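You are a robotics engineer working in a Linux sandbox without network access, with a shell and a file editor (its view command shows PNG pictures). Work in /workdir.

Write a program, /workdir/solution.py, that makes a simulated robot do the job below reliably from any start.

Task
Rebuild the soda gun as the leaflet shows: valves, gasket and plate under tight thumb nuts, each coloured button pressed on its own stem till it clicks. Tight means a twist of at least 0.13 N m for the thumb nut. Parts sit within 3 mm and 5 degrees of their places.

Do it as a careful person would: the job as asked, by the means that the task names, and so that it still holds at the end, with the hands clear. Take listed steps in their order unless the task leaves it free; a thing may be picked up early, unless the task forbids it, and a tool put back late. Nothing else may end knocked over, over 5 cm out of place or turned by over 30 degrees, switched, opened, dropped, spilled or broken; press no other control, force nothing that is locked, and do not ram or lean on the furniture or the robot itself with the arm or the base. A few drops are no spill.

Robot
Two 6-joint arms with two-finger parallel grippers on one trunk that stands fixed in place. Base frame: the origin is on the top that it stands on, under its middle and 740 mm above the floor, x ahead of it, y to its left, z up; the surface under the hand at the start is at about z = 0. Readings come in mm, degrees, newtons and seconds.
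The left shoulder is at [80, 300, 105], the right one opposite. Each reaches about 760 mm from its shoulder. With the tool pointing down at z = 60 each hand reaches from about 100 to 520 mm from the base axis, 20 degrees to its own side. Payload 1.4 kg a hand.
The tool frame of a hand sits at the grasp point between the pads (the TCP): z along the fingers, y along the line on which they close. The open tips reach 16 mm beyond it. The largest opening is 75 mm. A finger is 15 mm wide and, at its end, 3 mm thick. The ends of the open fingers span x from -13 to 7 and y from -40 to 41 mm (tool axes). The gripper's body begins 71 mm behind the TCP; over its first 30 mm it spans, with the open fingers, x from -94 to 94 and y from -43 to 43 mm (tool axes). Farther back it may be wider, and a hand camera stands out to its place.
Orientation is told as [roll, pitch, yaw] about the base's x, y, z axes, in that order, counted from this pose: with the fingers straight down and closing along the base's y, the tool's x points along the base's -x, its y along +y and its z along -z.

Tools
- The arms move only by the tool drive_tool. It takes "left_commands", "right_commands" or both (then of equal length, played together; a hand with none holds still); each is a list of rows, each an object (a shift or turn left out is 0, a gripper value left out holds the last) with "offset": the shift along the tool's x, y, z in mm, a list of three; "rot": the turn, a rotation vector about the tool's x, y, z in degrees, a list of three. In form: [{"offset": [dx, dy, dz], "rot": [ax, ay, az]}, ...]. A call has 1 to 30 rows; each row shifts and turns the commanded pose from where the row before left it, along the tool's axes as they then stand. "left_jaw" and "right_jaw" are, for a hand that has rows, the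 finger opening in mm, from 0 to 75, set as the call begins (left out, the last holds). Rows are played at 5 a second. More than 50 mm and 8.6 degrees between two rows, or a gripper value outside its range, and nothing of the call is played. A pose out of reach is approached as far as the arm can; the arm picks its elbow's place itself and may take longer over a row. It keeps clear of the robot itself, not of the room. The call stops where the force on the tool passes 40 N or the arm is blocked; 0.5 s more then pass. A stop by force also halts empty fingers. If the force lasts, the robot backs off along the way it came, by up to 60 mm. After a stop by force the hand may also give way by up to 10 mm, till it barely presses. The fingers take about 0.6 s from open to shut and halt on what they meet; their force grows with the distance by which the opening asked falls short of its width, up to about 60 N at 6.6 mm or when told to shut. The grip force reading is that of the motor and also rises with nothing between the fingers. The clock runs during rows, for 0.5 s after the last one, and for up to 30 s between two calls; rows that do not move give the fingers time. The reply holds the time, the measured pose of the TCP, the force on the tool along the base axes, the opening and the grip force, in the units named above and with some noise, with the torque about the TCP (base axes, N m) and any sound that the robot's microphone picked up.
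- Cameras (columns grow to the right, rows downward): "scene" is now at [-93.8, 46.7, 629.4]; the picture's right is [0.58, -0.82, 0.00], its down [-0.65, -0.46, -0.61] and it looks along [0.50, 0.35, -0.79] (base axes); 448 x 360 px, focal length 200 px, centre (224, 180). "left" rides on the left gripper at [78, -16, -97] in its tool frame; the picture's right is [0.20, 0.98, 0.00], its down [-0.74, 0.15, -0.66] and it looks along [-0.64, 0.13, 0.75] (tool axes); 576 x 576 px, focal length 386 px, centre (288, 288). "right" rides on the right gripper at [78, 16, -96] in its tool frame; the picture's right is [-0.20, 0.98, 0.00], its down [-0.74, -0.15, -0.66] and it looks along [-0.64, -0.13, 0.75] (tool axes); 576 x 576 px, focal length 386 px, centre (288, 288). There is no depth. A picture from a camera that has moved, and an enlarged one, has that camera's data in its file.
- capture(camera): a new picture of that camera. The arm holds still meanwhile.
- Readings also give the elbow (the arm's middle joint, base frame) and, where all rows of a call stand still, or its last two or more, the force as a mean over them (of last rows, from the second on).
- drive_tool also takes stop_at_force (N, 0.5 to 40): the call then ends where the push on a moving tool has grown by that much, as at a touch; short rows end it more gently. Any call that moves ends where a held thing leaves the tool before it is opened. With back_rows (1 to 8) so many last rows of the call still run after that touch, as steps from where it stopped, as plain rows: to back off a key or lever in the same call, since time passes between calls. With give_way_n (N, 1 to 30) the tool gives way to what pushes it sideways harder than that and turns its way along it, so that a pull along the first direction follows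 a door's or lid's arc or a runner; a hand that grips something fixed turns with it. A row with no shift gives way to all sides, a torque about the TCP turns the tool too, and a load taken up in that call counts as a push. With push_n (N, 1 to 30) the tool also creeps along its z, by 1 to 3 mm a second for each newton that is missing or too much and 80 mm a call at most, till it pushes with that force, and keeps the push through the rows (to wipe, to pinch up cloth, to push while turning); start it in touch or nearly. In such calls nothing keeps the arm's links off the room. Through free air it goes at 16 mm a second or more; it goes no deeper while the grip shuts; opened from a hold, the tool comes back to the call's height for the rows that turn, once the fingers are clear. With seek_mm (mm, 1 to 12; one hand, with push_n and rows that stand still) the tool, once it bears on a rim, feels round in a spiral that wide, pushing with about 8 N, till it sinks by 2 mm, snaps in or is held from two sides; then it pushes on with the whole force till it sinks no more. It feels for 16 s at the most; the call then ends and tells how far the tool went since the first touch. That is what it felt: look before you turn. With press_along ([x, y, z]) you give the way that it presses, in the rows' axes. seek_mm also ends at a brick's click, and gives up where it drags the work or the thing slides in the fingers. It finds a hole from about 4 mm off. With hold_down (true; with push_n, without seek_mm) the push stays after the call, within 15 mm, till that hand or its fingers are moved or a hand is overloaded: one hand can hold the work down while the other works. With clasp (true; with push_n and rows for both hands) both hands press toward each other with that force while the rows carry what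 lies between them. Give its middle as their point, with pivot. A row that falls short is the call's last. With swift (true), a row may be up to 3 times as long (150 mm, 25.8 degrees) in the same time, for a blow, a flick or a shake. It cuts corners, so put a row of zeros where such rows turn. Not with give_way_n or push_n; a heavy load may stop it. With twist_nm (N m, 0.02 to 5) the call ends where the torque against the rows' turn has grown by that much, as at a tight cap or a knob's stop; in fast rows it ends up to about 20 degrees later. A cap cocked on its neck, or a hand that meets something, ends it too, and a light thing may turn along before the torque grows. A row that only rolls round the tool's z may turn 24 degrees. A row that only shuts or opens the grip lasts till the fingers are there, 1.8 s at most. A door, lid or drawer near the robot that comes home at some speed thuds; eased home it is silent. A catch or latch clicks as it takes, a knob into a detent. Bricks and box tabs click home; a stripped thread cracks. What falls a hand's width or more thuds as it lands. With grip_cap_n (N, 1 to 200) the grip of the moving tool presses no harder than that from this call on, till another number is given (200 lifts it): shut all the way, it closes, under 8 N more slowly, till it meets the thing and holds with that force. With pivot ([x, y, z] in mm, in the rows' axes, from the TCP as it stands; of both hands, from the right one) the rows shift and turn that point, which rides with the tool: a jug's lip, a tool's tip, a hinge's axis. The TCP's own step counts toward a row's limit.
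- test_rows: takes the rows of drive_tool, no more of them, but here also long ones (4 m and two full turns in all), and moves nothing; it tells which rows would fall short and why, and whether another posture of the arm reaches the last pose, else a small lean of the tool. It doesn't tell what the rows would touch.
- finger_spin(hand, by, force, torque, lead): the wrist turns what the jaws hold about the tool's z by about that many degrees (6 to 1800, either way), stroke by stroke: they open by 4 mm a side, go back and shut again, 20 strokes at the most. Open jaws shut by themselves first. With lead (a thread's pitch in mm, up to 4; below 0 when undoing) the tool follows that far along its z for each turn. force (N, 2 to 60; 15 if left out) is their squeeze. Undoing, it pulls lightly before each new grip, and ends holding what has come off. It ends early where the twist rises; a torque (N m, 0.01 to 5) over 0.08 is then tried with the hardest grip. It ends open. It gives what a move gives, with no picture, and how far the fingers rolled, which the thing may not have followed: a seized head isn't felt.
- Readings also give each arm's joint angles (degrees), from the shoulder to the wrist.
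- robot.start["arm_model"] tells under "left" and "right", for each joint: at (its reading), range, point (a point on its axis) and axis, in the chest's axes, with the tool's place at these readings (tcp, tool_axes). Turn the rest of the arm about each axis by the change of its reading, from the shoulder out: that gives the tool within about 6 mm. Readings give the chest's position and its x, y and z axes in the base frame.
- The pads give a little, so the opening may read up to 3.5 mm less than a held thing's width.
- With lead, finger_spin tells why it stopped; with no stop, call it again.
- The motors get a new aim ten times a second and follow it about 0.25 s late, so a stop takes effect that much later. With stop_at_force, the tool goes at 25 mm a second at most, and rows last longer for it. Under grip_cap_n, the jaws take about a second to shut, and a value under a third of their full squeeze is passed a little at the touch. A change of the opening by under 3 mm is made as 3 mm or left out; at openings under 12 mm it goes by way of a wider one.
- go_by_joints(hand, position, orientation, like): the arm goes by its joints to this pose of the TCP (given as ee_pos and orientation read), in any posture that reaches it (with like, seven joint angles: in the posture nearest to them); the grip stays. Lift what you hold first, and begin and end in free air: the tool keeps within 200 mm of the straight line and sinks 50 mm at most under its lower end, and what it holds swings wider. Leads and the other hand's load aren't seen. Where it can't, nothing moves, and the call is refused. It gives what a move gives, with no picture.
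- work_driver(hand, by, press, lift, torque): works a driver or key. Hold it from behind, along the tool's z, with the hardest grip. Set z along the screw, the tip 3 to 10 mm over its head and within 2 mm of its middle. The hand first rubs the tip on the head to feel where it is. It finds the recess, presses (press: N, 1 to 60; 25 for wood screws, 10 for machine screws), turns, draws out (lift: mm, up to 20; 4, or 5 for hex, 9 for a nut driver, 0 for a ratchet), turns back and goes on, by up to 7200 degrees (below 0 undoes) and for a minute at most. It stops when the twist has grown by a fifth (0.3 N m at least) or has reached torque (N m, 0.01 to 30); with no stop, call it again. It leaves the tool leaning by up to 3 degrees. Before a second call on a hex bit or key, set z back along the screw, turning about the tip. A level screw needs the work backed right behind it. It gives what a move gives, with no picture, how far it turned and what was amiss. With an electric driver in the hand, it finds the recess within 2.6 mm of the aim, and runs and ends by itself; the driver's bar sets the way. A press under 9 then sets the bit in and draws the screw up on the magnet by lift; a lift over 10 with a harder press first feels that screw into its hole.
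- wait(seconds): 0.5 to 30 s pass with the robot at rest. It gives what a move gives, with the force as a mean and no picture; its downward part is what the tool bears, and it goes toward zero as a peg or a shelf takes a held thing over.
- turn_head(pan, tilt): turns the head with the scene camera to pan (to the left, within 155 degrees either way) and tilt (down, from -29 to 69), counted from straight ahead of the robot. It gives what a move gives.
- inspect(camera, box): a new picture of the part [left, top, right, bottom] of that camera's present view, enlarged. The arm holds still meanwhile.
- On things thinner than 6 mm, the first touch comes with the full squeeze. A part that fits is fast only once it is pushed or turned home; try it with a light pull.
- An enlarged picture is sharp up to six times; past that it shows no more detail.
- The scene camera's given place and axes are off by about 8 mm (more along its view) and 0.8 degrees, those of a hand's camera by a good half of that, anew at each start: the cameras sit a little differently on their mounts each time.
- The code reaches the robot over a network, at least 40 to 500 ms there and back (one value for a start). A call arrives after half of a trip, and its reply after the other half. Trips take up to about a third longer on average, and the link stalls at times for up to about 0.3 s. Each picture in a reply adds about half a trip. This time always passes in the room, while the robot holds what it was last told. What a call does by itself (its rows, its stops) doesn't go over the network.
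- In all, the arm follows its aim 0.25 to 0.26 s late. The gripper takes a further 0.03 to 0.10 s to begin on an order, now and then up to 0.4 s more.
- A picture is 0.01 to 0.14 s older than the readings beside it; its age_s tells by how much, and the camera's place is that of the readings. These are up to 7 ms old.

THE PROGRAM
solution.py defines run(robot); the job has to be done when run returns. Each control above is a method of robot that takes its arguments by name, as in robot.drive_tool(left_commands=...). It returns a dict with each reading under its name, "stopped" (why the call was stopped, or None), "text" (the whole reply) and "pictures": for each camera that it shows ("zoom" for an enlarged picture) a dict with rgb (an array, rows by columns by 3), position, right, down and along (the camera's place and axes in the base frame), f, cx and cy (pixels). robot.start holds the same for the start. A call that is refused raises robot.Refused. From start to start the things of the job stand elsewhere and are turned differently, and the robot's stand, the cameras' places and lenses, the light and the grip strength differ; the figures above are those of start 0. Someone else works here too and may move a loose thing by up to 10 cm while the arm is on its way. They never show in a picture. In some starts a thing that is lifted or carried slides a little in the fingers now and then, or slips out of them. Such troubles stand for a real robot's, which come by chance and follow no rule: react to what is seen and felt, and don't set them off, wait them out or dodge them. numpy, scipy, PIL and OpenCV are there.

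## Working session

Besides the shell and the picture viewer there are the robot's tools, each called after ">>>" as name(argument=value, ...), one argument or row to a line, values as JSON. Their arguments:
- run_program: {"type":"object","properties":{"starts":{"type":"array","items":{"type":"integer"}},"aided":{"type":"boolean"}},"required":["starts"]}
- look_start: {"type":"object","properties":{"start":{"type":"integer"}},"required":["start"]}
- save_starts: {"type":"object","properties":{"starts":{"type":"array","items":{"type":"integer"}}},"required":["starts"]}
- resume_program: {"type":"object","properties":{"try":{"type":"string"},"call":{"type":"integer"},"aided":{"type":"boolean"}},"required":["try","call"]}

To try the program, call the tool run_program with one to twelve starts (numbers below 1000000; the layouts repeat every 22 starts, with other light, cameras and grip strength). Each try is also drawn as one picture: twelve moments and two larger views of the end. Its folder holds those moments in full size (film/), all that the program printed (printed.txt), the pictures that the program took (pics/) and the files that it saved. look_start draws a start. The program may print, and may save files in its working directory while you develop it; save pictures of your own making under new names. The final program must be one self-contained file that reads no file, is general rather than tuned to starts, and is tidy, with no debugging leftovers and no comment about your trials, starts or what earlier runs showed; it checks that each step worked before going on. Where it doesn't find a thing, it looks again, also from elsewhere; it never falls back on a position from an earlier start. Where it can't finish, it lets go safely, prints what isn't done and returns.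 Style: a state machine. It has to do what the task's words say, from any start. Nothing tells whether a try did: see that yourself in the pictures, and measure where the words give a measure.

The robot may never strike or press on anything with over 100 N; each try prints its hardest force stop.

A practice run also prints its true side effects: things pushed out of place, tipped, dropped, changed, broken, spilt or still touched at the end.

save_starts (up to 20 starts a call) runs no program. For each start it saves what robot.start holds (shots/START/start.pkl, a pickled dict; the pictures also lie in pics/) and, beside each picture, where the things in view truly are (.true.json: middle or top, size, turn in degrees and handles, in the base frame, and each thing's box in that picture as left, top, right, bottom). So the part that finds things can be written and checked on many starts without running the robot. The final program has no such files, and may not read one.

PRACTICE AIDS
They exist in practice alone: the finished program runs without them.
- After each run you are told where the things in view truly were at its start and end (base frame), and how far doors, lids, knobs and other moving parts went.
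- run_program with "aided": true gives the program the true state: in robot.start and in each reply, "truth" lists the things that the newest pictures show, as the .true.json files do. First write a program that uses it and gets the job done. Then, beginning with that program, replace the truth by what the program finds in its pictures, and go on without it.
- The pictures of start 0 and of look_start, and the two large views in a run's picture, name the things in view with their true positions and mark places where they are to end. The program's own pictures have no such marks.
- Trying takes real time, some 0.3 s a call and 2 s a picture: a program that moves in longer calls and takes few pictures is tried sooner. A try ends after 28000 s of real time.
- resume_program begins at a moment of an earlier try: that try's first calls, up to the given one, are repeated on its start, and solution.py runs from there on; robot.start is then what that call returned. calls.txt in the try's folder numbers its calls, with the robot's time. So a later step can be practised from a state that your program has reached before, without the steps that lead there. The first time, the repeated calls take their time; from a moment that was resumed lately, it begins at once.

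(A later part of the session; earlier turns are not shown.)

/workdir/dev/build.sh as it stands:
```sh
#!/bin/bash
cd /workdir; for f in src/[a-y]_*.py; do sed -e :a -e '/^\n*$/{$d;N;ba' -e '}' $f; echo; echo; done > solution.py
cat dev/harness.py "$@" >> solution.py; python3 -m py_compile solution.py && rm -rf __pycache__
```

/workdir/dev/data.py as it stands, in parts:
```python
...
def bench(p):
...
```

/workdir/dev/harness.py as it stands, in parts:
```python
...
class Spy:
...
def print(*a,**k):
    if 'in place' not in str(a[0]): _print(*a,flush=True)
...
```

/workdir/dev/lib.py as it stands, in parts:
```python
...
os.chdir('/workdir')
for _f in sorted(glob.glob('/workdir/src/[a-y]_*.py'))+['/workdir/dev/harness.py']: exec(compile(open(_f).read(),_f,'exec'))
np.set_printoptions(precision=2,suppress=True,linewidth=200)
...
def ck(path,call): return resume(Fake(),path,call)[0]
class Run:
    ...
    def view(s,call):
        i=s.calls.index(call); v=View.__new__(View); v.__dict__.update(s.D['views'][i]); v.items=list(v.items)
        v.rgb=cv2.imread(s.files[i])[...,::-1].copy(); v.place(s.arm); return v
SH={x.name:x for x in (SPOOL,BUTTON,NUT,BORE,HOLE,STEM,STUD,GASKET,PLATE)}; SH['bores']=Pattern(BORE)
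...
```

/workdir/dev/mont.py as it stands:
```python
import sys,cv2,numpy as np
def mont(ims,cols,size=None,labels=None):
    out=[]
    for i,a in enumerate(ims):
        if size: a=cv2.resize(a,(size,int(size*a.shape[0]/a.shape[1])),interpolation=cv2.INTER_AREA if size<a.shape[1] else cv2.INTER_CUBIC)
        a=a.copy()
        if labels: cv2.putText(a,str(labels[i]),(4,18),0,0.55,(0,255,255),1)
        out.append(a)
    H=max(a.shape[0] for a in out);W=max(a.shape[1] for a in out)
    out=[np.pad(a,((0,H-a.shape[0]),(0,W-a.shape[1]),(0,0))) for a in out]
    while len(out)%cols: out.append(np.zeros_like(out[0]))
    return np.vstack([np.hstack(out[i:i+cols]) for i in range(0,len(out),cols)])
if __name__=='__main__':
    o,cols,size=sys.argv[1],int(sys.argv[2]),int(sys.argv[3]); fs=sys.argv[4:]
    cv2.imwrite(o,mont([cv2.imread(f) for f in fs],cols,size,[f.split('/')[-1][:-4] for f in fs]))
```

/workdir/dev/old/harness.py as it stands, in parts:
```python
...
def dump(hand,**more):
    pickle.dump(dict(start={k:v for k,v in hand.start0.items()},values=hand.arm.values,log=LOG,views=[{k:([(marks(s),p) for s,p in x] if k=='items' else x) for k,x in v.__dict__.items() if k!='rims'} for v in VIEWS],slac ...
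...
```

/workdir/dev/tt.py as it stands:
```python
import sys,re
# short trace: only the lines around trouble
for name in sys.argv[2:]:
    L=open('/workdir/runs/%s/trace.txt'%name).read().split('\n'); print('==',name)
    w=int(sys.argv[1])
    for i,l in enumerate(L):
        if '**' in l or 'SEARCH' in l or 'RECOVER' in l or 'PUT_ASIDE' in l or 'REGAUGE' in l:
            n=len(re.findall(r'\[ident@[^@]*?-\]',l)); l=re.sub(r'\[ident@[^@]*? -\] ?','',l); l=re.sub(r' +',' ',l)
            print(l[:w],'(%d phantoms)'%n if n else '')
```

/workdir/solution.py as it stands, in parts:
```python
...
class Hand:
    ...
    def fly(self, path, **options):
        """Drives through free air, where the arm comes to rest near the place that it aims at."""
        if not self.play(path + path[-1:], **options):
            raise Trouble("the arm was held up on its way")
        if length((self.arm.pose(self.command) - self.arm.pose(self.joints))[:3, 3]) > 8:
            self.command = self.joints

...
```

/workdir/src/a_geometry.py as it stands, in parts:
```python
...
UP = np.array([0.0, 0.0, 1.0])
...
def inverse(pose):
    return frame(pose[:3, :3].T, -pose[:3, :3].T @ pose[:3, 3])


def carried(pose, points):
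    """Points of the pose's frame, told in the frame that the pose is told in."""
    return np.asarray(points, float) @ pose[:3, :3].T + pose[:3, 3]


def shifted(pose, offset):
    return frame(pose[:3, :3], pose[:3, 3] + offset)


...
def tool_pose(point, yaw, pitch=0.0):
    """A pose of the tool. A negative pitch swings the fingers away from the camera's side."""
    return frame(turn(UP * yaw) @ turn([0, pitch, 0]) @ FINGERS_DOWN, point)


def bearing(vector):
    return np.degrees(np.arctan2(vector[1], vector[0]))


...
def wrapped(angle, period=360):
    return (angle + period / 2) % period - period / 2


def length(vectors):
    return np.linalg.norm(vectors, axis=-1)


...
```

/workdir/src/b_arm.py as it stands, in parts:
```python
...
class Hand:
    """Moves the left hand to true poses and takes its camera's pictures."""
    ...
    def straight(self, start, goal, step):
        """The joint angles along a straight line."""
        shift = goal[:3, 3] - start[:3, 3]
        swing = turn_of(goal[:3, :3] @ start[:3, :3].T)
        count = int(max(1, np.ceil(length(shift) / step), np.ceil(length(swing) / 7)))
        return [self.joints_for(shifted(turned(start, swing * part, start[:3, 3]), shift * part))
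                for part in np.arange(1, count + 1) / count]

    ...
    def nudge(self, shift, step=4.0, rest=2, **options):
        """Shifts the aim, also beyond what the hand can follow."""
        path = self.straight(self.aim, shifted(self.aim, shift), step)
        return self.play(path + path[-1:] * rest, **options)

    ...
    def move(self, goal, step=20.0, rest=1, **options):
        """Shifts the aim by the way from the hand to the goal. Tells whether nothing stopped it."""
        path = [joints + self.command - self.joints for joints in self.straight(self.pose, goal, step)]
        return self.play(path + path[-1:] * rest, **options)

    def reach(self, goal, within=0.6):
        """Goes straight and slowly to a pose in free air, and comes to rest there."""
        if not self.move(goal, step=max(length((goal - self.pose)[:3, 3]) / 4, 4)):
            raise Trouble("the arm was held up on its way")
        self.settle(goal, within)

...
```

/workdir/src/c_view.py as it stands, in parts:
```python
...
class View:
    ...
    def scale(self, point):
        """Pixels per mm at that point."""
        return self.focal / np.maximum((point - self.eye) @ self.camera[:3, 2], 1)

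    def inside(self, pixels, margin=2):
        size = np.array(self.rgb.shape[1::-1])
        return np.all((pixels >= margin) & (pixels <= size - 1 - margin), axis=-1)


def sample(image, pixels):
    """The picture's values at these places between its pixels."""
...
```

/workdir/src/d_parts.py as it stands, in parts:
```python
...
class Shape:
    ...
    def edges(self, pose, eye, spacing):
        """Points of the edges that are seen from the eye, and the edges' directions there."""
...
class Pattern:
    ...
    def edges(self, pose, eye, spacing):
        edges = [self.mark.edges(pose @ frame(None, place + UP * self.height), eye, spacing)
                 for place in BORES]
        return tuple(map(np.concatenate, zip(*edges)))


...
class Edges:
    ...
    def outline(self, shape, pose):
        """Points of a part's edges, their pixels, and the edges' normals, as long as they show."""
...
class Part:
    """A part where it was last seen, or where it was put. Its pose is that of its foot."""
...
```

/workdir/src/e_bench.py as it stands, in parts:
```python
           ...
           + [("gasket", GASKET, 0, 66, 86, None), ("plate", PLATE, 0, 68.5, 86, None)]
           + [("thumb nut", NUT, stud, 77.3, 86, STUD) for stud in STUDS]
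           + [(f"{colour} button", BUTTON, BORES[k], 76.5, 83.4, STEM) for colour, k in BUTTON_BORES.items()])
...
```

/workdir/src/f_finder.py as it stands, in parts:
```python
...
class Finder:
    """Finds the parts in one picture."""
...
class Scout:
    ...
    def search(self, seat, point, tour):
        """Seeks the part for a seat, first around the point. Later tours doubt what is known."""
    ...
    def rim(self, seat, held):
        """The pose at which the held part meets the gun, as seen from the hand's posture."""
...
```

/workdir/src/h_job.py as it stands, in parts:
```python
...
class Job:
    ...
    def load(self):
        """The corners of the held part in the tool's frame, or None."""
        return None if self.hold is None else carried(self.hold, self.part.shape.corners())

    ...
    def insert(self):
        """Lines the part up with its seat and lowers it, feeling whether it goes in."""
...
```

View /workdir/out/a.png

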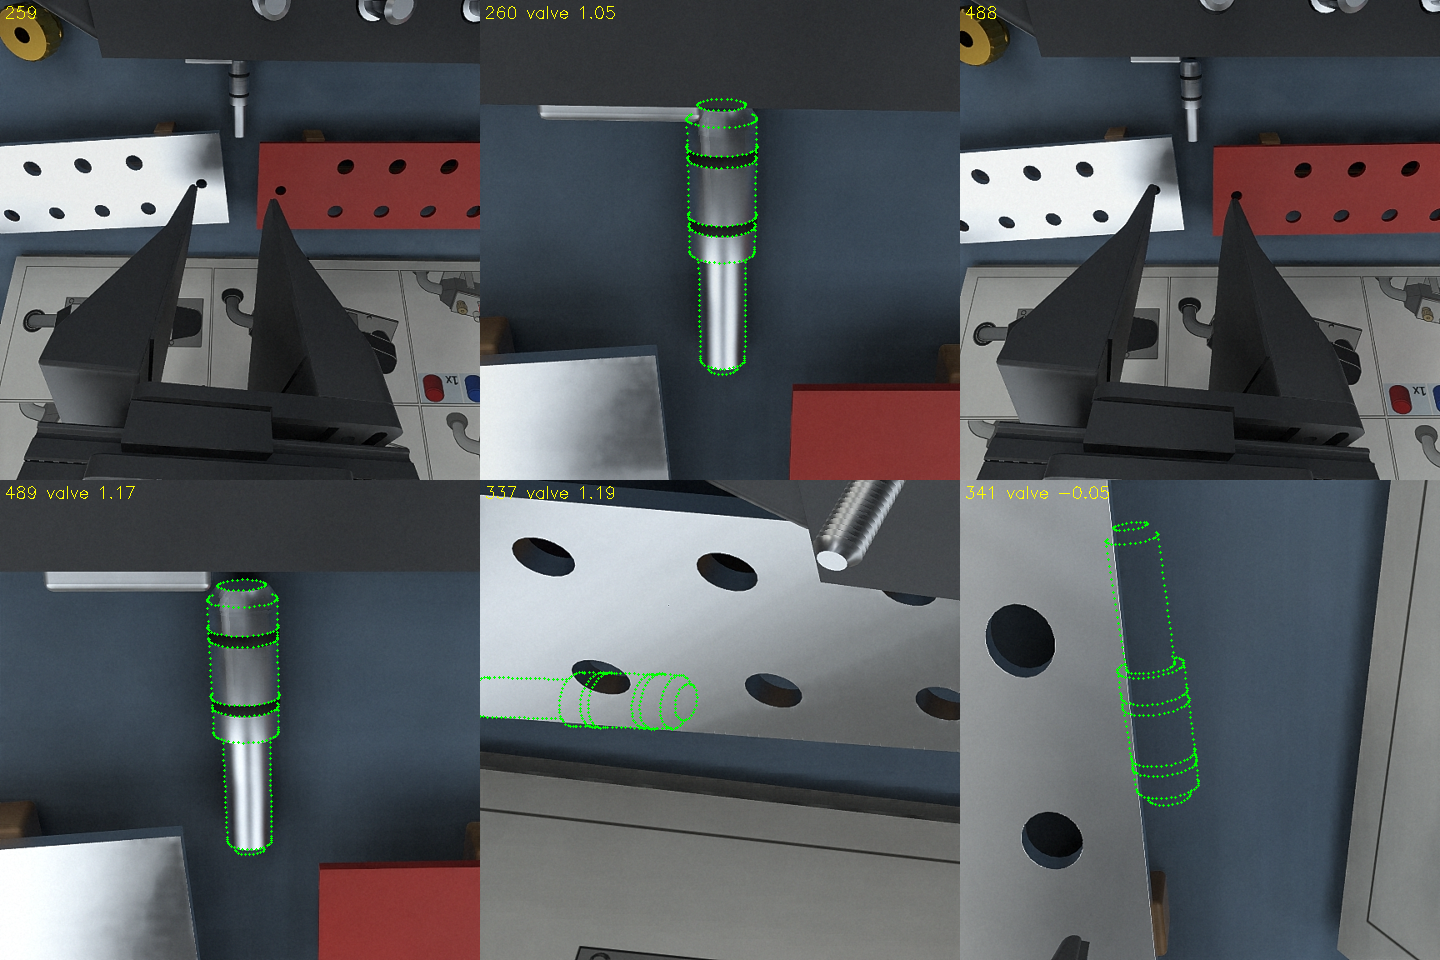

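```bash
cd /workdir; cat > dev/t23.py <<'E'
import sys; sys.path.insert(0,'/workdir/dev')
from lib import *
import re
rows=[]
for name in sys.argv[2:]:
    R=Run(name); tr=open('runs/%s/trace.txt'%name).read()
    calls={int(c):k for k,c in re.findall(r'\[(ident|confirm)@(\d+)',tr)}
    cks=sorted(int(f[2:-4]) for f in os.listdir('runs/'+name) if f.startswith('ck')); lastck=None
    for c,k in sorted(calls.items()):
        if c not in R.calls: continue
        d=R.D['views'][R.calls.index(c)]
        items=[i for i in d['items'] if i[0] in('valve','button','thumb nut') and i[2]>0.6]
        if not items: continue
        cc=max(x for x in cks if x<=c)
        if cc!=lastck: job=ck(name,cc); lastck=cc
        v=R.view(c); F=Finder(job.bench,v)
        nm,pose,s=max(items,key=lambda i:i[2]); sh=SH[nm]; p=Part(sh,pose)
        key={'valve':'spool','button':' button','thumb nut':'nut'}[nm]
        real=any(key in t['name'] and length(np.array(t['centre'])-p.middle)<10 and abs(min(t['tilt'],180-t['tilt'])-min(p.tilt,180-p.tilt))<30 for t in v.truth)
        sc=F.edges.search(replace(sh,sides=[]),pose,0)[1]; ss=F.edges.search(replace(sh,circles=[]),pose,0)[1]
        pts,pix,n=F.edges.outline(sh,pose); vis=(length(n)>1e-3).mean(); ins=(v.inside(pix)&(length(n)>1e-3)&(sample(F.edges.free,pix)>0.9)).mean()
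        rows.append((name,c,k,nm,round(p.tilt),real,s,sc,ss,vis,ins,v.scale(p.middle),p.middle))
pickle.dump(rows,open(sys.argv[1],'wb'))
E
export OMP_NUM_THREADS=1; (python3 dev/t23.py /tmp/r1.pkl 030_start10 030_start11 030_start12 030_start13 030_start14 030_start15 &  python3 dev/t23.py /tmp/r2.pkl 030_start17 029_start9 030_start19 030_start28 030_start2 030_start16 030_start18; wait); cat > /tmp/s.py <<'E'
import pickle,numpy as np
R=pickle.load(open('/tmp/r1.pkl','rb'))+pickle.load(open('/tmp/r2.pkl','rb'))
for nm in('valve','button','thumb nut'):
  for ly in(0,1):
    for real in(True,False):
        X=[r for r in R if r[3]==nm and (45<r[4]<135)==ly and r[5]==real]
        if not X: continue
        A=np.array([r[6:12] for r in X]); print(nm,'lying'*ly,real,len(X),'min',A.min(0).round(2),'med',np.median(A,0).round(2),'max',A.max(0).round(2))
print()
for r in R:
    if (not r[5] and r[6]>0.72) or (r[5] and (r[6]<0.85 or 45<r[4]<135)): print(r[0][4:],*r[1:6],np.round(r[6:12],2),r[12].round())
E
python3 /tmp/s.py
```

```text
valve  True 106 min [ 0.96 -0.22 -0.21  0.37  0.37  7.9 ] med [1.32 1.28 1.18 1.   1.   8.13] max [1.39 1.4  1.34 1.   1.   8.32]
valve  False 1 min [ 0.79  0.84  0.47  1.    1.   11.72] med [ 0.79  0.84  0.47  1.    1.   11.72] max [ 0.79  0.84  0.47  1.    1.   11.72]
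valve lying True 16 min [0.89 0.55 1.   0.3  0.3  7.39] med [1.12 0.99 1.18 1.   1.   8.14] max [1.17 1.02 1.24 1.   1.   8.2 ]
valve lying False 22 min [ 0.6  -0.09  0.17  0.18  0.18  5.87] med [0.84 0.63 1.02 0.29 0.25 7.16] max [1.19 0.98 1.56 1.   0.8  8.53]
button  True 140 min [ 0.63 -0.12 -0.18  0.38  0.38  6.3 ] med [ 1.03  1.01  1.    1.    1.   10.52] max [ 1.11  1.1   1.13  1.    1.   10.99]
button lying False 22 min [ 0.62  0.66 -0.85  0.43  0.35  6.73] med [0.73 0.88 0.37 1.   1.   8.12] max [ 0.87  1.11  0.82  1.    1.   10.63]
thumb nut  True 26 min [ 0.9  -0.02 -0.05  0.61  0.61  7.71] med [1.01 0.94 0.97 1.   1.   9.76] max [1.07 1.08 1.1  1.   1.   9.91]
thumb nut lying False 21 min [ 0.61  0.49 -0.2   0.21  0.21  6.77] med [0.69 0.72 0.57 0.75 0.75 8.6 ] max [ 1.02  1.13  1.1   1.    1.   10.81]

start10 369 ident button 90 False [0.85 0.97 0.73 0.68 0.68 8.05] [391. 193.  10.]
start10 376 ident valve 90 False [0.87 0.83 0.98 0.19 0.19 7.16] [487. 216.   5.]
start10 380 confirm valve 90 False [0.76 0.28 1.55 0.21 0.21 8.07] [484. 211.   5.]
start10 396 ident thumb nut 90 False [0.87 1.13 0.18 0.61 0.61 8.43] [388. 241.  13.]
start10 425 ident valve 90 False [0.88 0.98 0.17 0.3  0.24 5.87] [444. 263.   5.]
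start10 467 ident valve 90 False [0.87 0.88 0.18 0.29 0.24 8.21] [445. 264.   5.]
start10 503 ident valve 90 False [0.89 0.79 0.86 0.29 0.29 7.14] [493. 216.   5.]
start10 546 ident valve 90 False [0.83 0.84 0.21 0.28 0.23 8.16] [445. 264.   5.]
start10 579 ident valve 90 False [0.85 0.81 0.97 0.19 0.19 7.19] [487. 216.   5.]
start10 612 ident valve 90 False [0.88 0.85 0.98 0.21 0.21 7.17] [487. 217.   5.]
start10 641 ident valve 90 False [1.01 0.67 1.33 0.31 0.31 7.1 ] [487. 217.   5.]
start10 669 ident valve 90 False [1.03 0.75 1.36 0.33 0.33 7.11] [487. 217.   5.]
start10 697 ident valve 90 False [0.95 0.71 1.41 0.3  0.3  7.02] [488. 217.   5.]
start11 624 ident button 90 False [0.73 0.7  0.79 1.   0.68 7.35] [377. 368.  81.]
start11 626 ident button 90 False [0.86 0.88 0.78 1.   0.78 7.36] [377. 368.  81.]
start11 627 ident thumb nut 90 False [0.76 1.12 0.07 0.62 0.62 6.95] [389. 303.  13.]
start11 628 ident thumb nut 90 False [0.74 0.71 0.83 0.87 0.87 8.72] [387. 185.  13.]
start11 635 ident thumb nut 90 False [ 1.02  1.13  0.72  0.59  0.59 10.1 ] [388. 197.  13.]
start11 648 ident button 90 False [ 0.73  0.81  0.4   1.    1.   10.53] [373. 253.  81.]
start11 702 ident button 90 False [ 0.86  0.98 -0.09  0.49  0.35 10.63] [349. 412.  10.]
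start11 709 ident button 90 False [0.82 0.83 0.82 1.   0.71 9.7 ] [326. 328.  11.]
start11 712 ident button 90 False [0.86 1.08 0.36 1.   1.   6.88] [252. 684.   8.]
start11 713 ident button 90 False [ 0.87  1.1  -0.85  0.52  0.52  9.68] [401. 411.  10.]
start11 717 ident button 90 False [0.78 0.82 0.72 1.   1.   7.8 ] [323. 720.   8.]
start11 718 ident button 90 False [0.74 1.04 0.38 1.   1.   7.95] [309. 721.   7.]
start11 803 confirm button 0 True [ 0.75  0.73  0.22  0.54  0.54 10.55] [408. 244.   7.]
start11 878 ident valve 0 False [ 0.79  0.84  0.47  1.    1.   11.72] [359. 326.  92.]
start11 899 ident button 90 False [ 0.72  1.09 -0.1   1.    1.    6.78] [-31. 694.   8.]
start11 903 ident button 0 True [ 0.69  0.67  0.4   1.    0.47 10.63] [365.  73.   7.]
start11 930 confirm button 0 True [ 0.8   0.79  0.14  0.38  0.38 10.63] [407. 242.   7.]
start11 934 ident button 0 True [ 0.63  0.62  0.4   1.    0.45 10.62] [365.  74.   7.]
start17 256 ident valve 90 True [0.89 0.55 1.09 0.3  0.3  8.2 ] [371. 231.   5.]
start17 260 confirm valve 90 True [1.05 0.89 1.14 1.   1.   8.13] [372. 231.   5.]
start17 264 confirm valve 90 True [1.03 0.88 1.15 1.   1.   8.16] [372. 231.   5.]
start17 268 confirm valve 90 True [1.11 0.95 1.2  1.   1.   8.15] [372. 231.   5.]
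start17 275 ident button 90 False [0.75 1.11 0.12 0.67 0.67 8.36] [342. 239.  10.]
start17 280 ident thumb nut 90 False [0.89 1.01 0.58 0.74 0.74 7.75] [339. 190.  13.]
start17 281 ident thumb nut 90 False [0.89 1.01 0.58 0.75 0.75 7.75] [339. 190.  13.]
start17 283 ident thumb nut 90 False [0.89 1.01 0.57 0.74 0.74 7.75] [339. 190.  13.]
start17 328 ident valve 90 False [0.75 0.46 1.06 0.19 0.19 8.05] [402. 241.   5.]
start17 337 ident valve 90 False [1.19 0.3  1.48 0.31 0.29 6.63] [456. 107.   5.]
start17 392 ident valve 90 False [1.19 0.28 1.5  0.31 0.29 6.58] [457. 103.   5.]
start17 453 ident button 90 False [0.78 0.94 0.42 1.   1.   7.25] [243. 685.   8.]
start17 485 ident valve 90 True [1.12 0.8  1.2  0.93 0.62 8.14] [371. 230.   5.]
start17 489 confirm valve 90 True [1.17 1.02 1.24 1.   1.   8.14] [372. 231.   5.]
start17 494 confirm valve 90 True [1.15 1.02 1.21 1.   1.   8.16] [372. 230.   5.]
start17 499 confirm valve 90 True [1.13 0.98 1.19 1.   1.   8.13] [372. 230.   5.]
start17 503 ident valve 90 True [1.01 0.99 1.   0.86 0.86 7.57] [371. 230.   5.]
start17 507 confirm valve 90 True [1.12 0.99 1.21 1.   1.   8.09] [372. 230.   5.]
start17 512 confirm valve 90 True [1.13 1.   1.15 1.   1.   8.15] [372. 231.   5.]
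start17 517 confirm valve 90 True [1.13 1.   1.22 1.   1.   8.15] [372. 230.   5.]
start17 521 ident valve 90 True [0.99 0.93 1.   0.88 0.88 7.39] [371. 230.   5.]
start17 525 confirm valve 90 True [1.07 0.91 1.15 1.   1.   8.11] [372. 231.   5.]
start17 530 confirm valve 90 True [1.14 1.   1.22 1.   1.   8.14] [372. 230.   5.]
start17 535 confirm valve 90 True [1.13 1.   1.17 1.   1.   8.14] [372. 230.   5.]
start28 648 confirm button 0 True [8.500e-01 1.200e-01 1.000e-02 1.000e+00 1.000e+00 1.057e+01] [115. 238.   7.]
```

```bash
cd /workdir; python3 dev/tt.py 620 030_start11 030_start14 030_start15 030_start19 030_start2 030_start12 030_start16 030_start28 030_start13
```

```text
== 030_start11
 CHOOSE:302 APPROACH:302 [grasp y-66 p0 r0 a0 o69] AIM:304 [confirm@306 1.40 [459. 89. 14.] [-0.4 -0.6 -0.1] t0] TAKE:306 [!314 stopped in row 7 (left hand): the held thing left the tool; the commanded pose is now the measured one] ** a part has slipped out of the hand 
 RECOVER:314 
 SEARCH:317 [ident@320 [458. 90. 14.] 1.00->1.42 plate t0] 
 SEARCH:616 [ident@626 [378. 365. 81.] 0.70->0.86 brown button t90] [ident@627 [392. 310. 11.] 0.67->0.76 thumb nut t90] [ident@635 [392. 193. 10.] 0.85->1.02 thumb nut t90] [ident@686 [252. 483. 8.] 0.77->1.09 orange button t0] [ident@702 [349. 413. 10.] 0.61->0.86 brown button t90] [ident@709 [326. 327. 10.] 0.69->0.82 brown button t90] [ident@712 [252. 685. 8.] 0.76->0.86 white button t90] [ident@713 [401. 410. 10.] 0.62->0.87 white button t90] [ident@717 [324. 720. 8.] 0.79->0.78 brown button t90]  (45 phantoms)
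 SEARCH:726 [ident@731 [365. 74. 7.] 0.96->1.05 blue button t0] [ident@737 [409. 374. 7.] 0.91->1.05 green button t0] (2 phantoms)
 CHOOSE:799 APPROACH:799 [grasp y15 p8 r0 a3 sl o27] AIM:801 [confirm@803 0.75 [408. 244. 7.] [-0.1 0. 0. ] t0 col -1/14] ** the purple button calls for another grasp 
 RECOVER:803 
 SEARCH:803 [ident@866 [253. 483. 8.] 0.78->1.10 orange button t0] [ident@878 [371. 338. 81.] 0.59->0.79 valve t0]  (39 phantoms)
 SEARCH:900 [ident@911 [408. 243. 7.] 0.87->1.00 purple button t0] (3 phantoms)
 CHOOSE:911 APPROACH:911 [grasp y15 p8 r0 a3 sl o27] AIM:913 [confirm@915 0.89 [407. 243. 7.] [-0.9 -0.7 -0. ] t0 col -1/14] ** the purple button calls for another grasp 
 RECOVER:915 
 SEARCH:915 [ident@926 [408. 244. 7.] 0.89->1.02 purple button t0] (3 phantoms)
 CHOOSE:926 APPROACH:926 [grasp y15 p8 r0 a3 sl o27] AIM:928 [confirm@930 0.80 [407. 242. 7.] [-0.8 -0.6 0. ] t0 col -3/14] ** the purple button calls for another grasp 
 RECOVER:930 
 SEARCH:931 [ident@942 [408. 244. 7.] 0.87->1.02 purple button t0] (3 phantoms)
 CHOOSE:999 APPROACH:999 [grasp y0 p0 r0 a0 o27] AIM:1001 [ident@1003 [369. 24. 7.] 1.02->1.09 blue button t0] [confirm@1004 0.01 NONE at [364.7 74. 7. ]] ** the blue button is not where it was 
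 RECOVER:1004 
== 030_start14
 CHOOSE:264 APPROACH:264 [grasp NONE] AIM:293 [confirm@295 1.34 [107. 353. 18.] [ 0.6 2.4 -0.1] t0] ** there is no way to take the valve 
 RECOVER:295 
 CHOOSE:295 APPROACH:295 ** the robot refuses all ways from here 
 RECOVER:328 
 CHOOSE:328 APPROACH:328 ** the robot refuses all ways from here 
 RECOVER:361 
 SEARCH:362 [ident@365 [207. 429. 18.] 0.72->1.09 purple button t0] [ident@379 [117. 354. 18.] 0.99->1.34 valve t0] (9 phantoms)
 CHOOSE:379 APPROACH:379 [grasp y-57 p8 r20 a3 sl o19] AIM:394 [confirm@396 1.33 [106. 350. 18.] [-1.3 -2.3 -0. ] t0] TAKE:396 CARRY:400 GAUGE:402 [gauge@403 1.15 [ 1.2 -0.9 -1.1] lean -8.9->-9.0] INSERT:403 [rim@404 1.09 [-0.7 0.8 -0. ]] ** the valve has not gone in 
 RECOVER:410 [down [ 2. 0.2 20.8] od 15 F[1.1, -2.0, 7.8]] CARRY:412 GAUGE:414 [gauge@415 1.10 [ 0.2 -0. -0.3] lean -9.0->-9.1] INSERT:415 [rim@416 1.11 [-0.7 0.5 -0. ]] [down [-0.2 0.7 1.6] od 13 F[4.2, -2.5, 7.1]] CHECK:427 [seated@428 1.29 [-1.2 0.4 1.2] t0.4] 
== 030_start15
 CHOOSE:323 APPROACH:323 [grasp y115 p0 r0 a0 o69] AIM:326 [confirm@328 1.37 [488. 82. 15.] [-0.1 0.2 0.5] t0] TAKE:328 CARRY:340 GAUGE:343 [gauge@344 1.28 [ 0.7 -0.2 -0.3] lean -0.0->0.0] INSERT:344 [rim@344 1.28 [0.5 0.3 0. ]] ** the plate has not gone in 
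 RECOVER:350 [down [ 2.2 0.8 10.6] od 22 F[0.7, -1.3, 13.4]] CARRY:352 GAUGE:354 [gauge@355 1.30 [-0.4 -0.1 0.7] lean 0.0->-6.5] ** the plate has slid in the fingers 
 RECOVER:355 CARRY:355 GAUGE:357 [gauge@358 1.31 [0. 0. 0.] lean -6.5->-6.6] INSERT:358 [rim@358 1.31 [0.5 0.3 0. ]] [down [ 1.2 -0.2 0.4] od 12 F[2.1, -0.7, 6.4]] CHECK:367 [seated@368 1.02 [-0.4 0.2 0.2] t0.4] 
== 030_start19
 CHOOSE:296 APPROACH:296 [grasp y-57 p0 r0 a0 o69] AIM:298 [confirm@300 1.41 [421. 88. 14.] [1. 1.3 0.1] t1] TAKE:300 [!309 stopped in row 7 (left hand): the held thing left the tool; the commanded pose is now the measured one] ** a part has slipped out of the hand 
 RECOVER:309 
 SEARCH:312 [ident@315 [425. 89. 14.] 1.00->1.42 plate t1] 
== 030_start2
 CHOOSE:291 APPROACH:291 [grasp y-90 p0 r0 a0 o69] AIM:293 [confirm@295 1.37 [480. 310. 13.] [ 0.3 -0.4 -0.1] t0] TAKE:295 CARRY:303 GAUGE:305 [gauge@306 1.29 [ 0.2 -0.2 0.1] lean -0.3->-0.2] INSERT:306 [rim@306 1.29 [ 0.2 -0.7 -0.4]] ** the gasket has not gone in 
 RECOVER:314 [down [ 1.9 -2.3 20.4] od 14 F[0.9, -0.3, 7.7]] CARRY:316 GAUGE:318 [gauge@319 1.28 [-0. 0. -0.] lean -0.2->-0.2] INSERT:319 [rim@319 1.28 [ 0.2 -0.7 -0.4]] [down [ 0.2 -0.6 2.8] od 14 F[2.5, -1.5, 10.0]] CHECK:331 [seated@332 0.90 [ 0.1 -0.4 -0. ] t0.1] 
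== 030_start12
 CHOOSE:71 APPROACH:71 [grasp y0 p0 r0 a0 o19] AIM:73 [confirm@75 1.33 [424. 421. 18.] [ 0.4 0.6 -0. ] t0] TAKE:75 CARRY:81 GAUGE:83 [gauge@84 0.83 [ 0.8 -0.5 -1.3] lean 0.0->0.3] INSERT:84 [rim@85 1.10 [ 0.3 -0.1 0. ]] ** the valve has not gone in 
 RECOVER:92 [down [ 2.2 -0. 19.8] od 13 F[1.8, 0.5, 8.5]] CARRY:94 GAUGE:96 [gauge@97 0.82 [ 0.3 -0. -0.6] lean 0.3->0.1] INSERT:97 [rim@98 1.06 [0.5 0. 0. ]] [down [0.4 0.4 0.9] od 12 F[2.3, -0.2, 7.5]] CHECK:107 [seated@108 1.38 [ 0.6 1. -0.2] t0.4] 
 CHOOSE:218 APPROACH:218 [grasp y-90 p0 r0 a0 o19] AIM:220 [confirm@222 1.36 [434. 581. 18.] [-0.1 0.4 -0. ] t0] TAKE:222 CARRY:228 GAUGE:230 [gauge@231 0.80 [ 0.3 -0.4 -1.3] lean -0.0->0.5] INSERT:231 [rim@232 1.10 [ 0.6 -0.3 0. ]] ** the valve has not gone in 
 RECOVER:237 [down [ 2.5 -0.7 19.7] od 14 F[1.0, 0.0, 9.2]] CARRY:239 GAUGE:241 [gauge@242 0.77 [ 0.5 -0.1 -0.8] lean 0.5->0.3] INSERT:242 [rim@243 1.11 [0.7 1.1 0.1]] [settle@244 [0.7 1.2 0. ] in 8] [down [ 0.6 -0.2 0.9] od 12 F[3.3, 0.4, 8.7]] CHECK:257 [seated@258 1.27 [ 0.7 0.5 -0.2] t0.2] 
== 030_start16
 CHOOSE:72 APPROACH:72 [grasp y0 p0 r0 a0 o19] AIM:75 [confirm@77 1.35 [257. 287. 18.] [ 0.3 -0.1 -0. ] t0] TAKE:77 CARRY:81 GAUGE:83 [gauge@84 0.86 [ 0.6 -0.3 -1.6] lean -0.4->-0.6] INSERT:84 [rim@85 1.12 [0.1 0.4 0. ]] ** the valve has not gone in 
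 RECOVER:92 [down [ 2. 0.1 20.8] od 15 F[2.9, 0.8, 9.5]] CARRY:94 GAUGE:96 [gauge@97 0.88 [-0.1 0. 0.2] lean -0.6->-0.6] INSERT:97 [rim@98 1.13 [ 0. -0.2 -0. ]] [down [-0.3 -0.3 0.6] od 11 F[4.2, 1.8, 9.9]] CHECK:109 [seated@110 1.39 [-0.6 0. 0.4] t0.4] 
== 030_start28
 CHOOSE:206 APPROACH:206 [grasp y0 p-32 r0 a0 o19] AIM:208 [confirm@210 1.23 [573. 527. 19.] [0.2 0.7 0.1] t0] TAKE:210 CARRY:216 GAUGE:218 [gauge@219 1.28 [ 0.3 -0.2 -1.6] lean 32.1->32.6] INSERT:219 [rim@220 1.13 [-0.1 -0.2 -0. ]] ** the valve has not gone in 
 RECOVER:225 [down [ 8.4 -0.1 20. ] od 14 F[-0.4, 0.9, 8.5]] CARRY:227 GAUGE:229 [gauge@230 1.25 [-0. 0. 0.1] lean 32.6->32.7] INSERT:230 [rim@231 1.13 [-0.2 0. -0. ]] [settle@232 [ 0.4 -0.7 -0.6] in 7] [down [ 0.9 -0.3 -0.4] od 11 F[-1.8, -0.1, 9.3]] CHECK:244 [seated@245 1.32 [ 0.4 0. -0.1] t0.2] 
 CHOOSE:579 APPROACH:579 [grasp y15 p0 r0 a0 o27] AIM:581 [ident@583 [221. 366. 7.] 0.97->0.96 white button t0] [confirm@584 0.01 NONE at [251.8 405.4 7. ]] ** the white button is not where it was 
 RECOVER:584 
== 030_start13
 CHOOSE:438 APPROACH:438 [grasp y15 p8 r0 a3 sl o32] AIM:440 [confirm@442 0.91 [390. 171. 10.] [-1.6 -0.4 0. ] t0] ** the thumb nut calls for another grasp 
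 RECOVER:442 
```

```bash
cd /workdir; cat dev/tr.py; OMP_NUM_THREADS=1 python3 - <<'E'
import sys; sys.path.insert(0,'/workdir/dev')
from lib import *
R=Run('030_start10'); v=R.view(188); print(v.truth[:3])
E
ls runs/030_start10 | head -30; sed -n 186,196p runs/030_start10/calls.txt | cut -c1-400
```

```text
import sys; sys.path.insert(0,'/workdir/dev')
from lib import *
D=pickle.load(open('/workdir/runs/'+sys.argv[1]+'/data.pkl','rb'));K=set(eval(sys.argv[2]))
np.set_printoptions(precision=1)
class R: start=D['start']
h=Hand(R); h.arm.set_errors(D['values'])
for n,name,k,r in D['log']:
    if 'left_ee_pos' in r:
        if n+3<min(K): continue
        if n>max(K): break
        h.update(read_pose(r))
    if n in K:
        x=[l for l in r['text'].split('\n') if not l.startswith(('left_','right_','time','chest','head','left joints allow','stops so far'))]
        if 'left_ee_pos' in r: print(n,k.get('left_commands'),{a:b for a,b in k.items() if a!='left_commands'} or '',h.pose[:3,3],'J',h.joints,'F',r['left_ft_force'],'o',r['left_opening'],' | '.join(x)[:int(sys.argv[3]) if len(sys.argv)>3 else 200])
        else: print(n,name,' | '.join(x)[:int(sys.argv[3]) if len(sys.argv)>3 else 200] if name=='test_rows' else '')
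[{'name': 'valve spool', 'centre': [375.0, 322.0, 65.0], 'size': [10.0, 10.0, 37.0], 'yaw': 34.0, 'tilt': 0, 'foot_top_z': [46.0, 83.0]}, {'name': 'valve spool', 'centre': [346.0, 322.0, 98.0], 'size': [10.0, 10.0, 37.0], 'yaw': 71.0, 'tilt': 0, 'foot_top_z': [79.0, 117.0]}, {'name': 'valve spool', 'centre': [519.0, 494.0, 19.0], 'size': [10.0, 10.0, 37.0], 'yaw': 147.0, 'tilt': 0, 'foot_top_z': [0.0, 37.0]}]
calls.txt
ck100.pkl
ck111.pkl
ck125.pkl
ck137.pkl
ck151.pkl
ck160.pkl
ck175.pkl
ck184.pkl
ck194.pkl
ck196.pkl
ck205.pkl
ck207.pkl
ck213.pkl
ck223.pkl
ck225.pkl
ck240.pkl
ck251.pkl
ck262.pkl
ck264.pkl
ck279.pkl
ck290.pkl
ck302.pkl
ck376.pkl
ck380.pkl
ck381.pkl
ck425.pkl
ck429.pkl
ck430.pkl
ck467.pkl
186 299.3 s drive_tool
187 299.5 s inspect
188 300.4 s inspect
189 302.1 s drive_tool
190 303.2 s drive_tool
191 304.4 s drive_tool
192 305.5 s drive_tool
193 306.6 s drive_tool
194 309.5 s drive_tool
195 311.1 s drive_tool
196 312.4 s drive_tool
```

```bash
cd /workdir; cat > dev/t24.py <<'E'
import sys; sys.path.insert(0,'/workdir/dev')
from lib import *
import re
rows=[]
for name in sys.argv[1:]:
    R=Run(name); tr=open('runs/%s/trace.txt'%name).read()
    cks=sorted(int(f[2:-4]) for f in os.listdir('runs/'+name) if f.startswith('ck'))
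    gx=310 if int(name.split('start')[1])%22 in(17,19) else 360
    for m in re.finditer(r'gauge@(\d+) \S+ \[([^\]]*)\] lean (\S+)->(\S+)\] INSERT:\d+ \[rim@(\d+) \S+ \[([^\]]*)\]\](.{0,70})',tr):
        g,c=int(m[1]),int(m[5])
        if g==c: continue
        job=ck(name,max(x for x in cks if x<=g)); seat=job.seat
        vg=R.D['views'][R.calls.index(g)]; vr=R.D['views'][R.calls.index(c)]
        lean=float(m[4]); dh=np.array(m[2].split(),float)
        want=job.hold[:3,3]+dh
        hold=min((inverse(vg['tool'])@i[1] for i in vg['items']),key=lambda h:length(h[:3,3]-want))
        est=vr['tool']@hold; rim=seat.rim[:3,3]+np.array(m[6].split(),float)
        mid=carried(est,UP*seat.shape.height/2)
        key={'valve':'spool','button':' button','thumb nut':'nut'}[seat.shape.name]
        T=[t for t in vr['truth']+vg['truth'] if key in t['name'] and length(np.array(t['centre'])-mid)<10]
        if not T: continue
        own=carried(inverse(job.bench.gun.footing),seat.rim[:3,3]); true_rim=own+[gx,280,0]
        err=(np.array(T[0]['centre'])-true_rim)-(mid-rim)
        rows.append((name,c,seat.shape.name,lean,'**' in m[7],err,dh,wrapped(bearing(vr['tool'][:3,1])-90),T[0]['tilt']))
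pickle.dump(rows,open('/tmp/r3.pkl','wb'))
np.set_printoptions(precision=2)
for nm in('valve','button','thumb nut'):
    for lo,hi in((-50,-4),(-4,4),(4,20),(20,60)):
        X=[r for r in rows if r[2]==nm and lo<r[3]<=hi]
        if X: A=np.array([r[5] for r in X]); print(nm,lo,hi,len(X),'miss',sum(r[4] for r in X),'true-est',A.mean(0),A.std(0))
for r in rows:
    if r[4] or abs(r[5][0])>1.2: print(*r[:5],r[5].round(1),r[6],round(r[7]),r[8])
E
OMP_NUM_THREADS=1 python3 dev/t24.py 029_start9 $(ls runs | grep ^030)
```

```text
valve -50 -4 5 miss 1 true-est [ 0.03 -0.38 -1.43] [0.34 0.53 0.96]
valve -4 4 84 miss 4 true-est [ 0.17  0.05 -0.44] [0.47 0.32 0.74]
valve 4 20 18 miss 4 true-est [ 0.01  0.   -0.25] [0.56 0.36 0.64]
valve 20 60 5 miss 1 true-est [ 0.18  0.04 -0.11] [0.3  0.21 0.26]
button -50 -4 8 miss 0 true-est [ 0.06 -0.11  0.37] [0.39 0.5  0.38]
button -4 4 77 miss 0 true-est [-0.26 -0.    0.53] [0.44 0.42 0.43]
button 4 20 1 miss 0 true-est [ 0.45  0.2  -0.68] [0. 0. 0.]
button 20 60 5 miss 3 true-est [ 0.14 -0.31 -0.32] [0.46 0.29 0.31]
thumb nut -50 -4 2 miss 0 true-est [ 0.16 -0.14 -0.19] [0.18 0.59 0.06]
thumb nut -4 4 20 miss 0 true-est [ 0.56 -0.02  0.23] [0.35 0.37 0.43]
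029_start9 86 valve -0.2 True [ 0.3 -0.3 -0.9] [ 0.5 -0.4 -0.6] 4 0
029_start9 608 button 23.9 True [ 0.9  0.1 -0.8] [ 0.4 -0.4 -0.6] -10 0
029_start9 620 button 24.0 True [ 0.4 -0.5 -0.2] [ 0.1 -0.1 -0.1] -10 0
029_start9 639 button 24.1 True [-0.3 -0.2  0.2] [ 0.1 -0.  -0.2] -10 0
030_start10 188 valve 16.6 True [ 0.1  0.1 -1. ] [ 0.1 -0.5 -2.3] 5 0
030_start10 200 valve 16.7 True [ 0.3  0.4 -0.8] [-0.2  0.1  0.5] 5 1
030_start10 217 valve 16.3 True [ 0.9  0.7 -1.4] [ 0.5 -0.1 -0.4] 5 0
030_start10 255 valve 16.8 True [-0.8 -0.4  0. ] [ 0.6 -0.3 -1.6] 0 0
030_start12 85 valve 0.3 True [ 0.1 -0.3 -1.6] [ 0.8 -0.5 -1.3] 4 0
030_start12 98 valve 0.1 False [ 1.5 -0.3 -1.7] [ 0.3 -0.  -0.6] 4 0
030_start12 232 valve 0.5 True [ 0.9 -0.2 -1.5] [ 0.3 -0.4 -1.3] -1 0
030_start12 243 valve 0.3 False [ 1.3  0.1 -2.2] [ 0.5 -0.1 -0.8] -1 0
030_start14 404 valve -9.0 True [ 0.2 -1.1 -2.3] [ 1.2 -0.9 -1.1] -72 0
030_start16 85 valve -0.6 True [ 1.1  0.1 -1.5] [ 0.6 -0.3 -1.6] 3 0
030_start2 660 button 0.3 False [-1.2 -0.2  1.3] [-0.8 -0.1  0.5] 5 0
030_start28 168 valve 17.5 False [-1.5  0.4  1.2] [-0.5 -0.1 -0. ] -11 0
030_start28 220 valve 32.6 True [0.4 0.4 0. ] [ 0.3 -0.2 -1.6] -1 0
030_start28 485 thumb nut 0.0 False [ 1.2 -0.6 -0.3] [-0.9 -0.2 -0.4] -18 0
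```

```bash
cd /workdir; cat > dev/x10.py <<'E'
def run(robot):
    hand=Hand(Spy(robot)); rng=np.random.default_rng(1); res={}
    for k in range(16):
        spin,pitch=[(0,0),(0,-16),(0,-32),(-72,9),(0,0),(60,0),(0,-24),(0,-55)][k%8]
        goal=tool_pose([345+30*rng.integers(2),280+rng.uniform(-40,40),128+10*(pitch<-40)],spin,pitch)
        for method in 'ABC':
            far=tool_pose([300,300+rng.choice([-100,100]),160],0)
            hand.move(far,step=40); hand.fly(hand.straight(hand.pose,shifted(goal,14*UP+[*rng.normal(0,1,2),0]),25)); n=NCALL[0]
            if method=='A':
                hand.reach(shifted(goal,3*UP),within=0.3); hand.nudge(-5*UP,step=2)
            elif method=='B':
                hand.reach(shifted(goal,10*UP),within=0.3)
                for h in (6,3): hand.move(shifted(goal,h*UP),step=2,rest=2)
                hand.nudge(-5*UP,step=2)
            else:
                hand.reach(shifted(goal,12*UP),within=0.4)
                for h in (7,4,2): hand.move(shifted(goal,h*UP),step=2,rest=2)
                hand.nudge(-4*UP,step=2)
            res.setdefault(method,[]).append([*(hand.pose-goal)[:3,3],NCALL[0]-n])
    for m,r in res.items():
        r=np.array(r); print(m,'x',r[:,0].round(1),'y rms %.2f'%np.sqrt((r[:,1]**2).mean()),'z %.1f+-%.1f'%(r[:,2].mean(),r[:,2].std()),'calls %.1f'%r[:,3].mean())
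E
dev/build.sh dev/x10.py
```

```text
(no output)
```

>>> run_program(
  starts=[10,12,9],
  aided=true,
)

```text
start 10: the program ran to its end; ended at 719 s after 472 calls; force stops 0; side effects: none; picture: runs/031_start10/film.png
truly, at the start (base frame, mm): valve spool middle [409.0, 394.0, 19.0], turned 139.0 degrees; valve spool middle [415.0, 254.0, 19.0], turned -117.0 degrees; valve spool middle [519.0, 494.0, 19.0], turned 147.0 degrees; gun gasket middle [475.0, 340.0, 13.0], turned -90.0 degrees; button plate middle [464.0, 132.0, 14.0], turned -94.0 degrees; white button middle [404.0, 431.0, 7.0], turned -121.0 degrees; bar torch middle [398.0, -389.0, 54.0], turned -30.0 degrees; snuffer lid middle [475.0, -245.0, 35.0], turned -90.0 degrees; serving slate middle [360.0, -225.0, 9.0], turned -90.0 degrees; gasket rest middle [475.0, 340.0, 6.0], turned -90.0 degrees; brass chimney middle [255.0, -255.0, 14.0], turned -90.0 degrees; plate rest middle [464.0, 132.0, 6.0], turned -94.0 degrees; valve holder middle [370.0, 495.0, 9.0], turned -90.0 degrees; soda gun leaflet middle [621.0, 240.0, 133.0], turned -91.0 degrees; rim seal middle [255.0, -155.0, 6.0], turned -90.0 degrees; smoke top middle [475.0, -105.0, 18.0], turned -90.0 degrees
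truly, at the end (base frame, mm): valve spool middle [409.0, 394.0, 19.0], turned 139.0 degrees; valve spool middle [415.0, 254.0, 19.0], turned -117.0 degrees; valve spool middle [519.0, 494.0, 19.0], turned 147.0 degrees; gun gasket middle [475.0, 340.0, 13.0], turned -90.0 degrees; button plate middle [464.0, 132.0, 14.0], turned -94.0 degrees; white button middle [404.0, 431.0, 7.0], turned -121.0 degrees; bar torch middle [398.0, -389.0, 54.0], turned -30.0 degrees; snuffer lid middle [475.0, -245.0, 35.0], turned -90.0 degrees; serving slate middle [360.0, -225.0, 9.0], turned -90.0 degrees; brass chimney middle [255.0, -255.0, 14.0], turned -90.0 degrees; gasket rest middle [475.0, 340.0, 6.0], turned -90.0 degrees; rim seal middle [255.0, -155.0, 6.0], turned -90.0 degrees; smoke top middle [475.0, -105.0, 18.0], turned -90.0 degrees; valve holder middle [370.0, 495.0, 9.0], turned -90.0 degrees; smoker leaflet middle [629.0, -225.0, 133.0], turned -90.0 degrees; plate rest middle [464.0, 132.0, 6.0], turned -94.0 degrees
A x [ 0.8 -0.1  0.8  0.6 -0.2  0.3 -0.   0.9  0.  -0.   1.  -0.7  0.4  0.9 -1.9 -0.2] y rms 0.32 z -1.1+-1.0 calls 6.1
B x [-1.   0.3 -0.5 -0.2  1.  -0.2  0.5 -0.   0.1 -0.1 -0.1  0.8  0.2 -0.1 -0.4 -0. ] y rms 0.36 z -1.9+-1.6 calls 8.9
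C x [-0.2 -0.6  0.6  0.4 -0.6  0.3  0.2  0.6 -0.3 -0.6  0.2  0.   0.5 -0.4  0.1 -0.5] y rms 0.62 z -1.8+-0.8 calls 8.6

start 12: the program ran to its end; ended at 678 s after 460 calls; force stops 0; side effects: none; picture: runs/031_start12/film.png
truly, at the start (base frame, mm): valve spool middle [423.0, 421.0, 19.0], turned 27.0 degrees; gun gasket middle [475.0, 340.0, 13.0], turned -90.0 degrees; button plate middle [475.0, 130.0, 14.0], turned -90.0 degrees; thumb nut middle [414.0, 138.0, 10.0], turned 164.0 degrees; green button middle [416.0, 261.0, 7.0], turned 119.0 degrees; bar torch middle [398.0, -389.0, 54.0], turned -30.0 degrees; snuffer lid middle [475.0, -245.0, 35.0], turned -90.0 degrees; serving slate middle [360.0, -225.0, 9.0], turned -90.0 degrees; gasket rest middle [475.0, 340.0, 6.0], turned -90.0 degrees; brass chimney middle [255.0, -255.0, 14.0], turned -90.0 degrees; plate rest middle [475.0, 130.0, 6.0], turned -90.0 degrees; valve holder middle [370.0, 495.0, 9.0], turned -90.0 degrees; soda gun leaflet middle [631.0, 274.0, 133.0], turned -90.0 degrees; rim seal middle [255.0, -155.0, 6.0], turned -90.0 degrees; smoke top middle [475.0, -105.0, 18.0], turned -90.0 degrees; smoker leaflet middle [629.0, -225.0, 133.0], turned -90.0 degrees
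truly, at the end (base frame, mm): valve spool middle [423.0, 421.0, 19.0], turned 27.0 degrees; gun gasket middle [475.0, 340.0, 13.0], turned -90.0 degrees; button plate middle [475.0, 130.0, 14.0], turned -90.0 degrees; thumb nut middle [414.0, 138.0, 10.0], turned 164.0 degrees; green button middle [416.0, 261.0, 7.0], turned 119.0 degrees; bar torch middle [398.0, -389.0, 54.0], turned -30.0 degrees; snuffer lid middle [475.0, -245.0, 35.0], turned -90.0 degrees; serving slate middle [360.0, -225.0, 9.0], turned -90.0 degrees; gasket rest middle [475.0, 340.0, 6.0], turned -90.0 degrees; brass chimney middle [255.0, -255.0, 14.0], turned -90.0 degrees; valve holder middle [370.0, 495.0, 9.0], turned -90.0 degrees; rim seal middle [255.0, -155.0, 6.0], turned -90.0 degrees; smoke top middle [475.0, -105.0, 18.0], turned -90.0 degrees; smoker leaflet middle [629.0, -225.0, 133.0], turned -90.0 degrees; plate rest middle [475.0, 130.0, 6.0], turned -90.0 degrees; soda gun leaflet middle [631.0, 274.0, 133.0], turned -90.0 degrees
A x [-1.4  0.3 -0.2 -0.2 -0.5 -0.   1.  -0.  -0.1  0.7  0.2  0.5 -0.7  0.4  0.6 -0.8] y rms 0.53 z -0.6+-1.3 calls 6.1
B x [ 0.1 -0.3 -0.5 -0.2  0.2  0.7 -0.4  1.2  1.3 -0.6  0.4  0.7  0.   0.1  0.3 -1.1] y rms 0.47 z -1.6+-1.2 calls 8.4
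C x [-0.5  1.  -0.2 -0.7  0.7 -0.  -0.7 -0.4  0.   0.1  0.3 -1.   0.3  0.4  0.6 -0.5] y rms 0.43 z -1.2+-1.3 calls 8.2

start 9: the program ran to its end; ended at 734 s after 456 calls; force stops 0; side effects: none; picture: runs/031_start9/film.png
truly, at the start (base frame, mm): valve spool middle [424.0, 354.0, 19.0], turned -15.0 degrees; valve spool middle [408.0, 159.0, 19.0], turned -59.0 degrees; gun gasket middle [485.0, 351.0, 13.0], turned -90.0 degrees; button plate middle [486.0, 130.0, 14.0], turned -90.0 degrees; thumb nut middle [138.0, 41.0, 10.0], turned -119.0 degrees; thumb nut middle [270.0, 134.0, 10.0], turned 71.0 degrees; bar torch middle [398.0, -389.0, 54.0], turned -30.0 degrees; snuffer lid middle [475.0, -245.0, 35.0], turned -90.0 degrees; serving slate middle [360.0, -225.0, 9.0], turned -90.0 degrees; gasket rest middle [485.0, 351.0, 6.0], turned -90.0 degrees; brass chimney middle [255.0, -255.0, 14.0], turned -90.0 degrees; plate rest middle [486.0, 130.0, 6.0], turned -90.0 degrees; soda gun leaflet middle [629.0, 280.0, 133.0], turned -90.0 degrees; valve holder middle [370.0, 495.0, 9.0], turned -90.0 degrees; rim seal middle [255.0, -155.0, 6.0], turned -90.0 degrees; smoke top middle [475.0, -105.0, 18.0], turned -90.0 degrees
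truly, at the end (base frame, mm): valve spool middle [424.0, 354.0, 19.0], turned -15.0 degrees; valve spool middle [408.0, 159.0, 19.0], turned -59.0 degrees; gun gasket middle [485.0, 351.0, 13.0], turned -90.0 degrees; button plate middle [486.0, 130.0, 14.0], turned -90.0 degrees; thumb nut middle [138.0, 41.0, 10.0], turned -119.0 degrees; thumb nut middle [270.0, 134.0, 10.0], turned 71.0 degrees; bar torch middle [398.0, -389.0, 54.0], turned -30.0 degrees; snuffer lid middle [475.0, -245.0, 35.0], turned -90.0 degrees; serving slate middle [360.0, -225.0, 9.0], turned -90.0 degrees; gasket rest middle [485.0, 351.0, 6.0], turned -90.0 degrees; brass chimney middle [255.0, -255.0, 14.0], turned -90.0 degrees; valve holder middle [370.0, 495.0, 9.0], turned -90.0 degrees; rim seal middle [255.0, -155.0, 6.0], turned -90.0 degrees; smoke top middle [475.0, -105.0, 18.0], turned -90.0 degrees; smoker leaflet middle [629.0, -225.0, 133.0], turned -90.0 degrees; plate rest middle [486.0, 130.0, 6.0], turned -90.0 degrees
A x [ 1.   0.2  0.2  0.3  0.6  0.3 -0.9 -0.2  0.3  1.3  1.4 -0.3  0.3  0.2  1.   0.2] y rms 0.44 z -0.7+-1.1 calls 6.2
B x [ 1.   0.1 -0.1 -0.4  0.2 -0.   0.3 -0.4  0.9 -0.3 -0.1 -0.3  0.7 -0.3 -0.4 -0.9] y rms 0.47 z -2.1+-1.3 calls 8.6
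C x [-0.  -1.4 -0.3 -1.  -0.  -0.  -0.5  0.2 -0.1 -0.1 -0.4  0.  -0.5 -0.3  0.6  0.1] y rms 0.41 z -2.5+-1.1 calls 7.7
```

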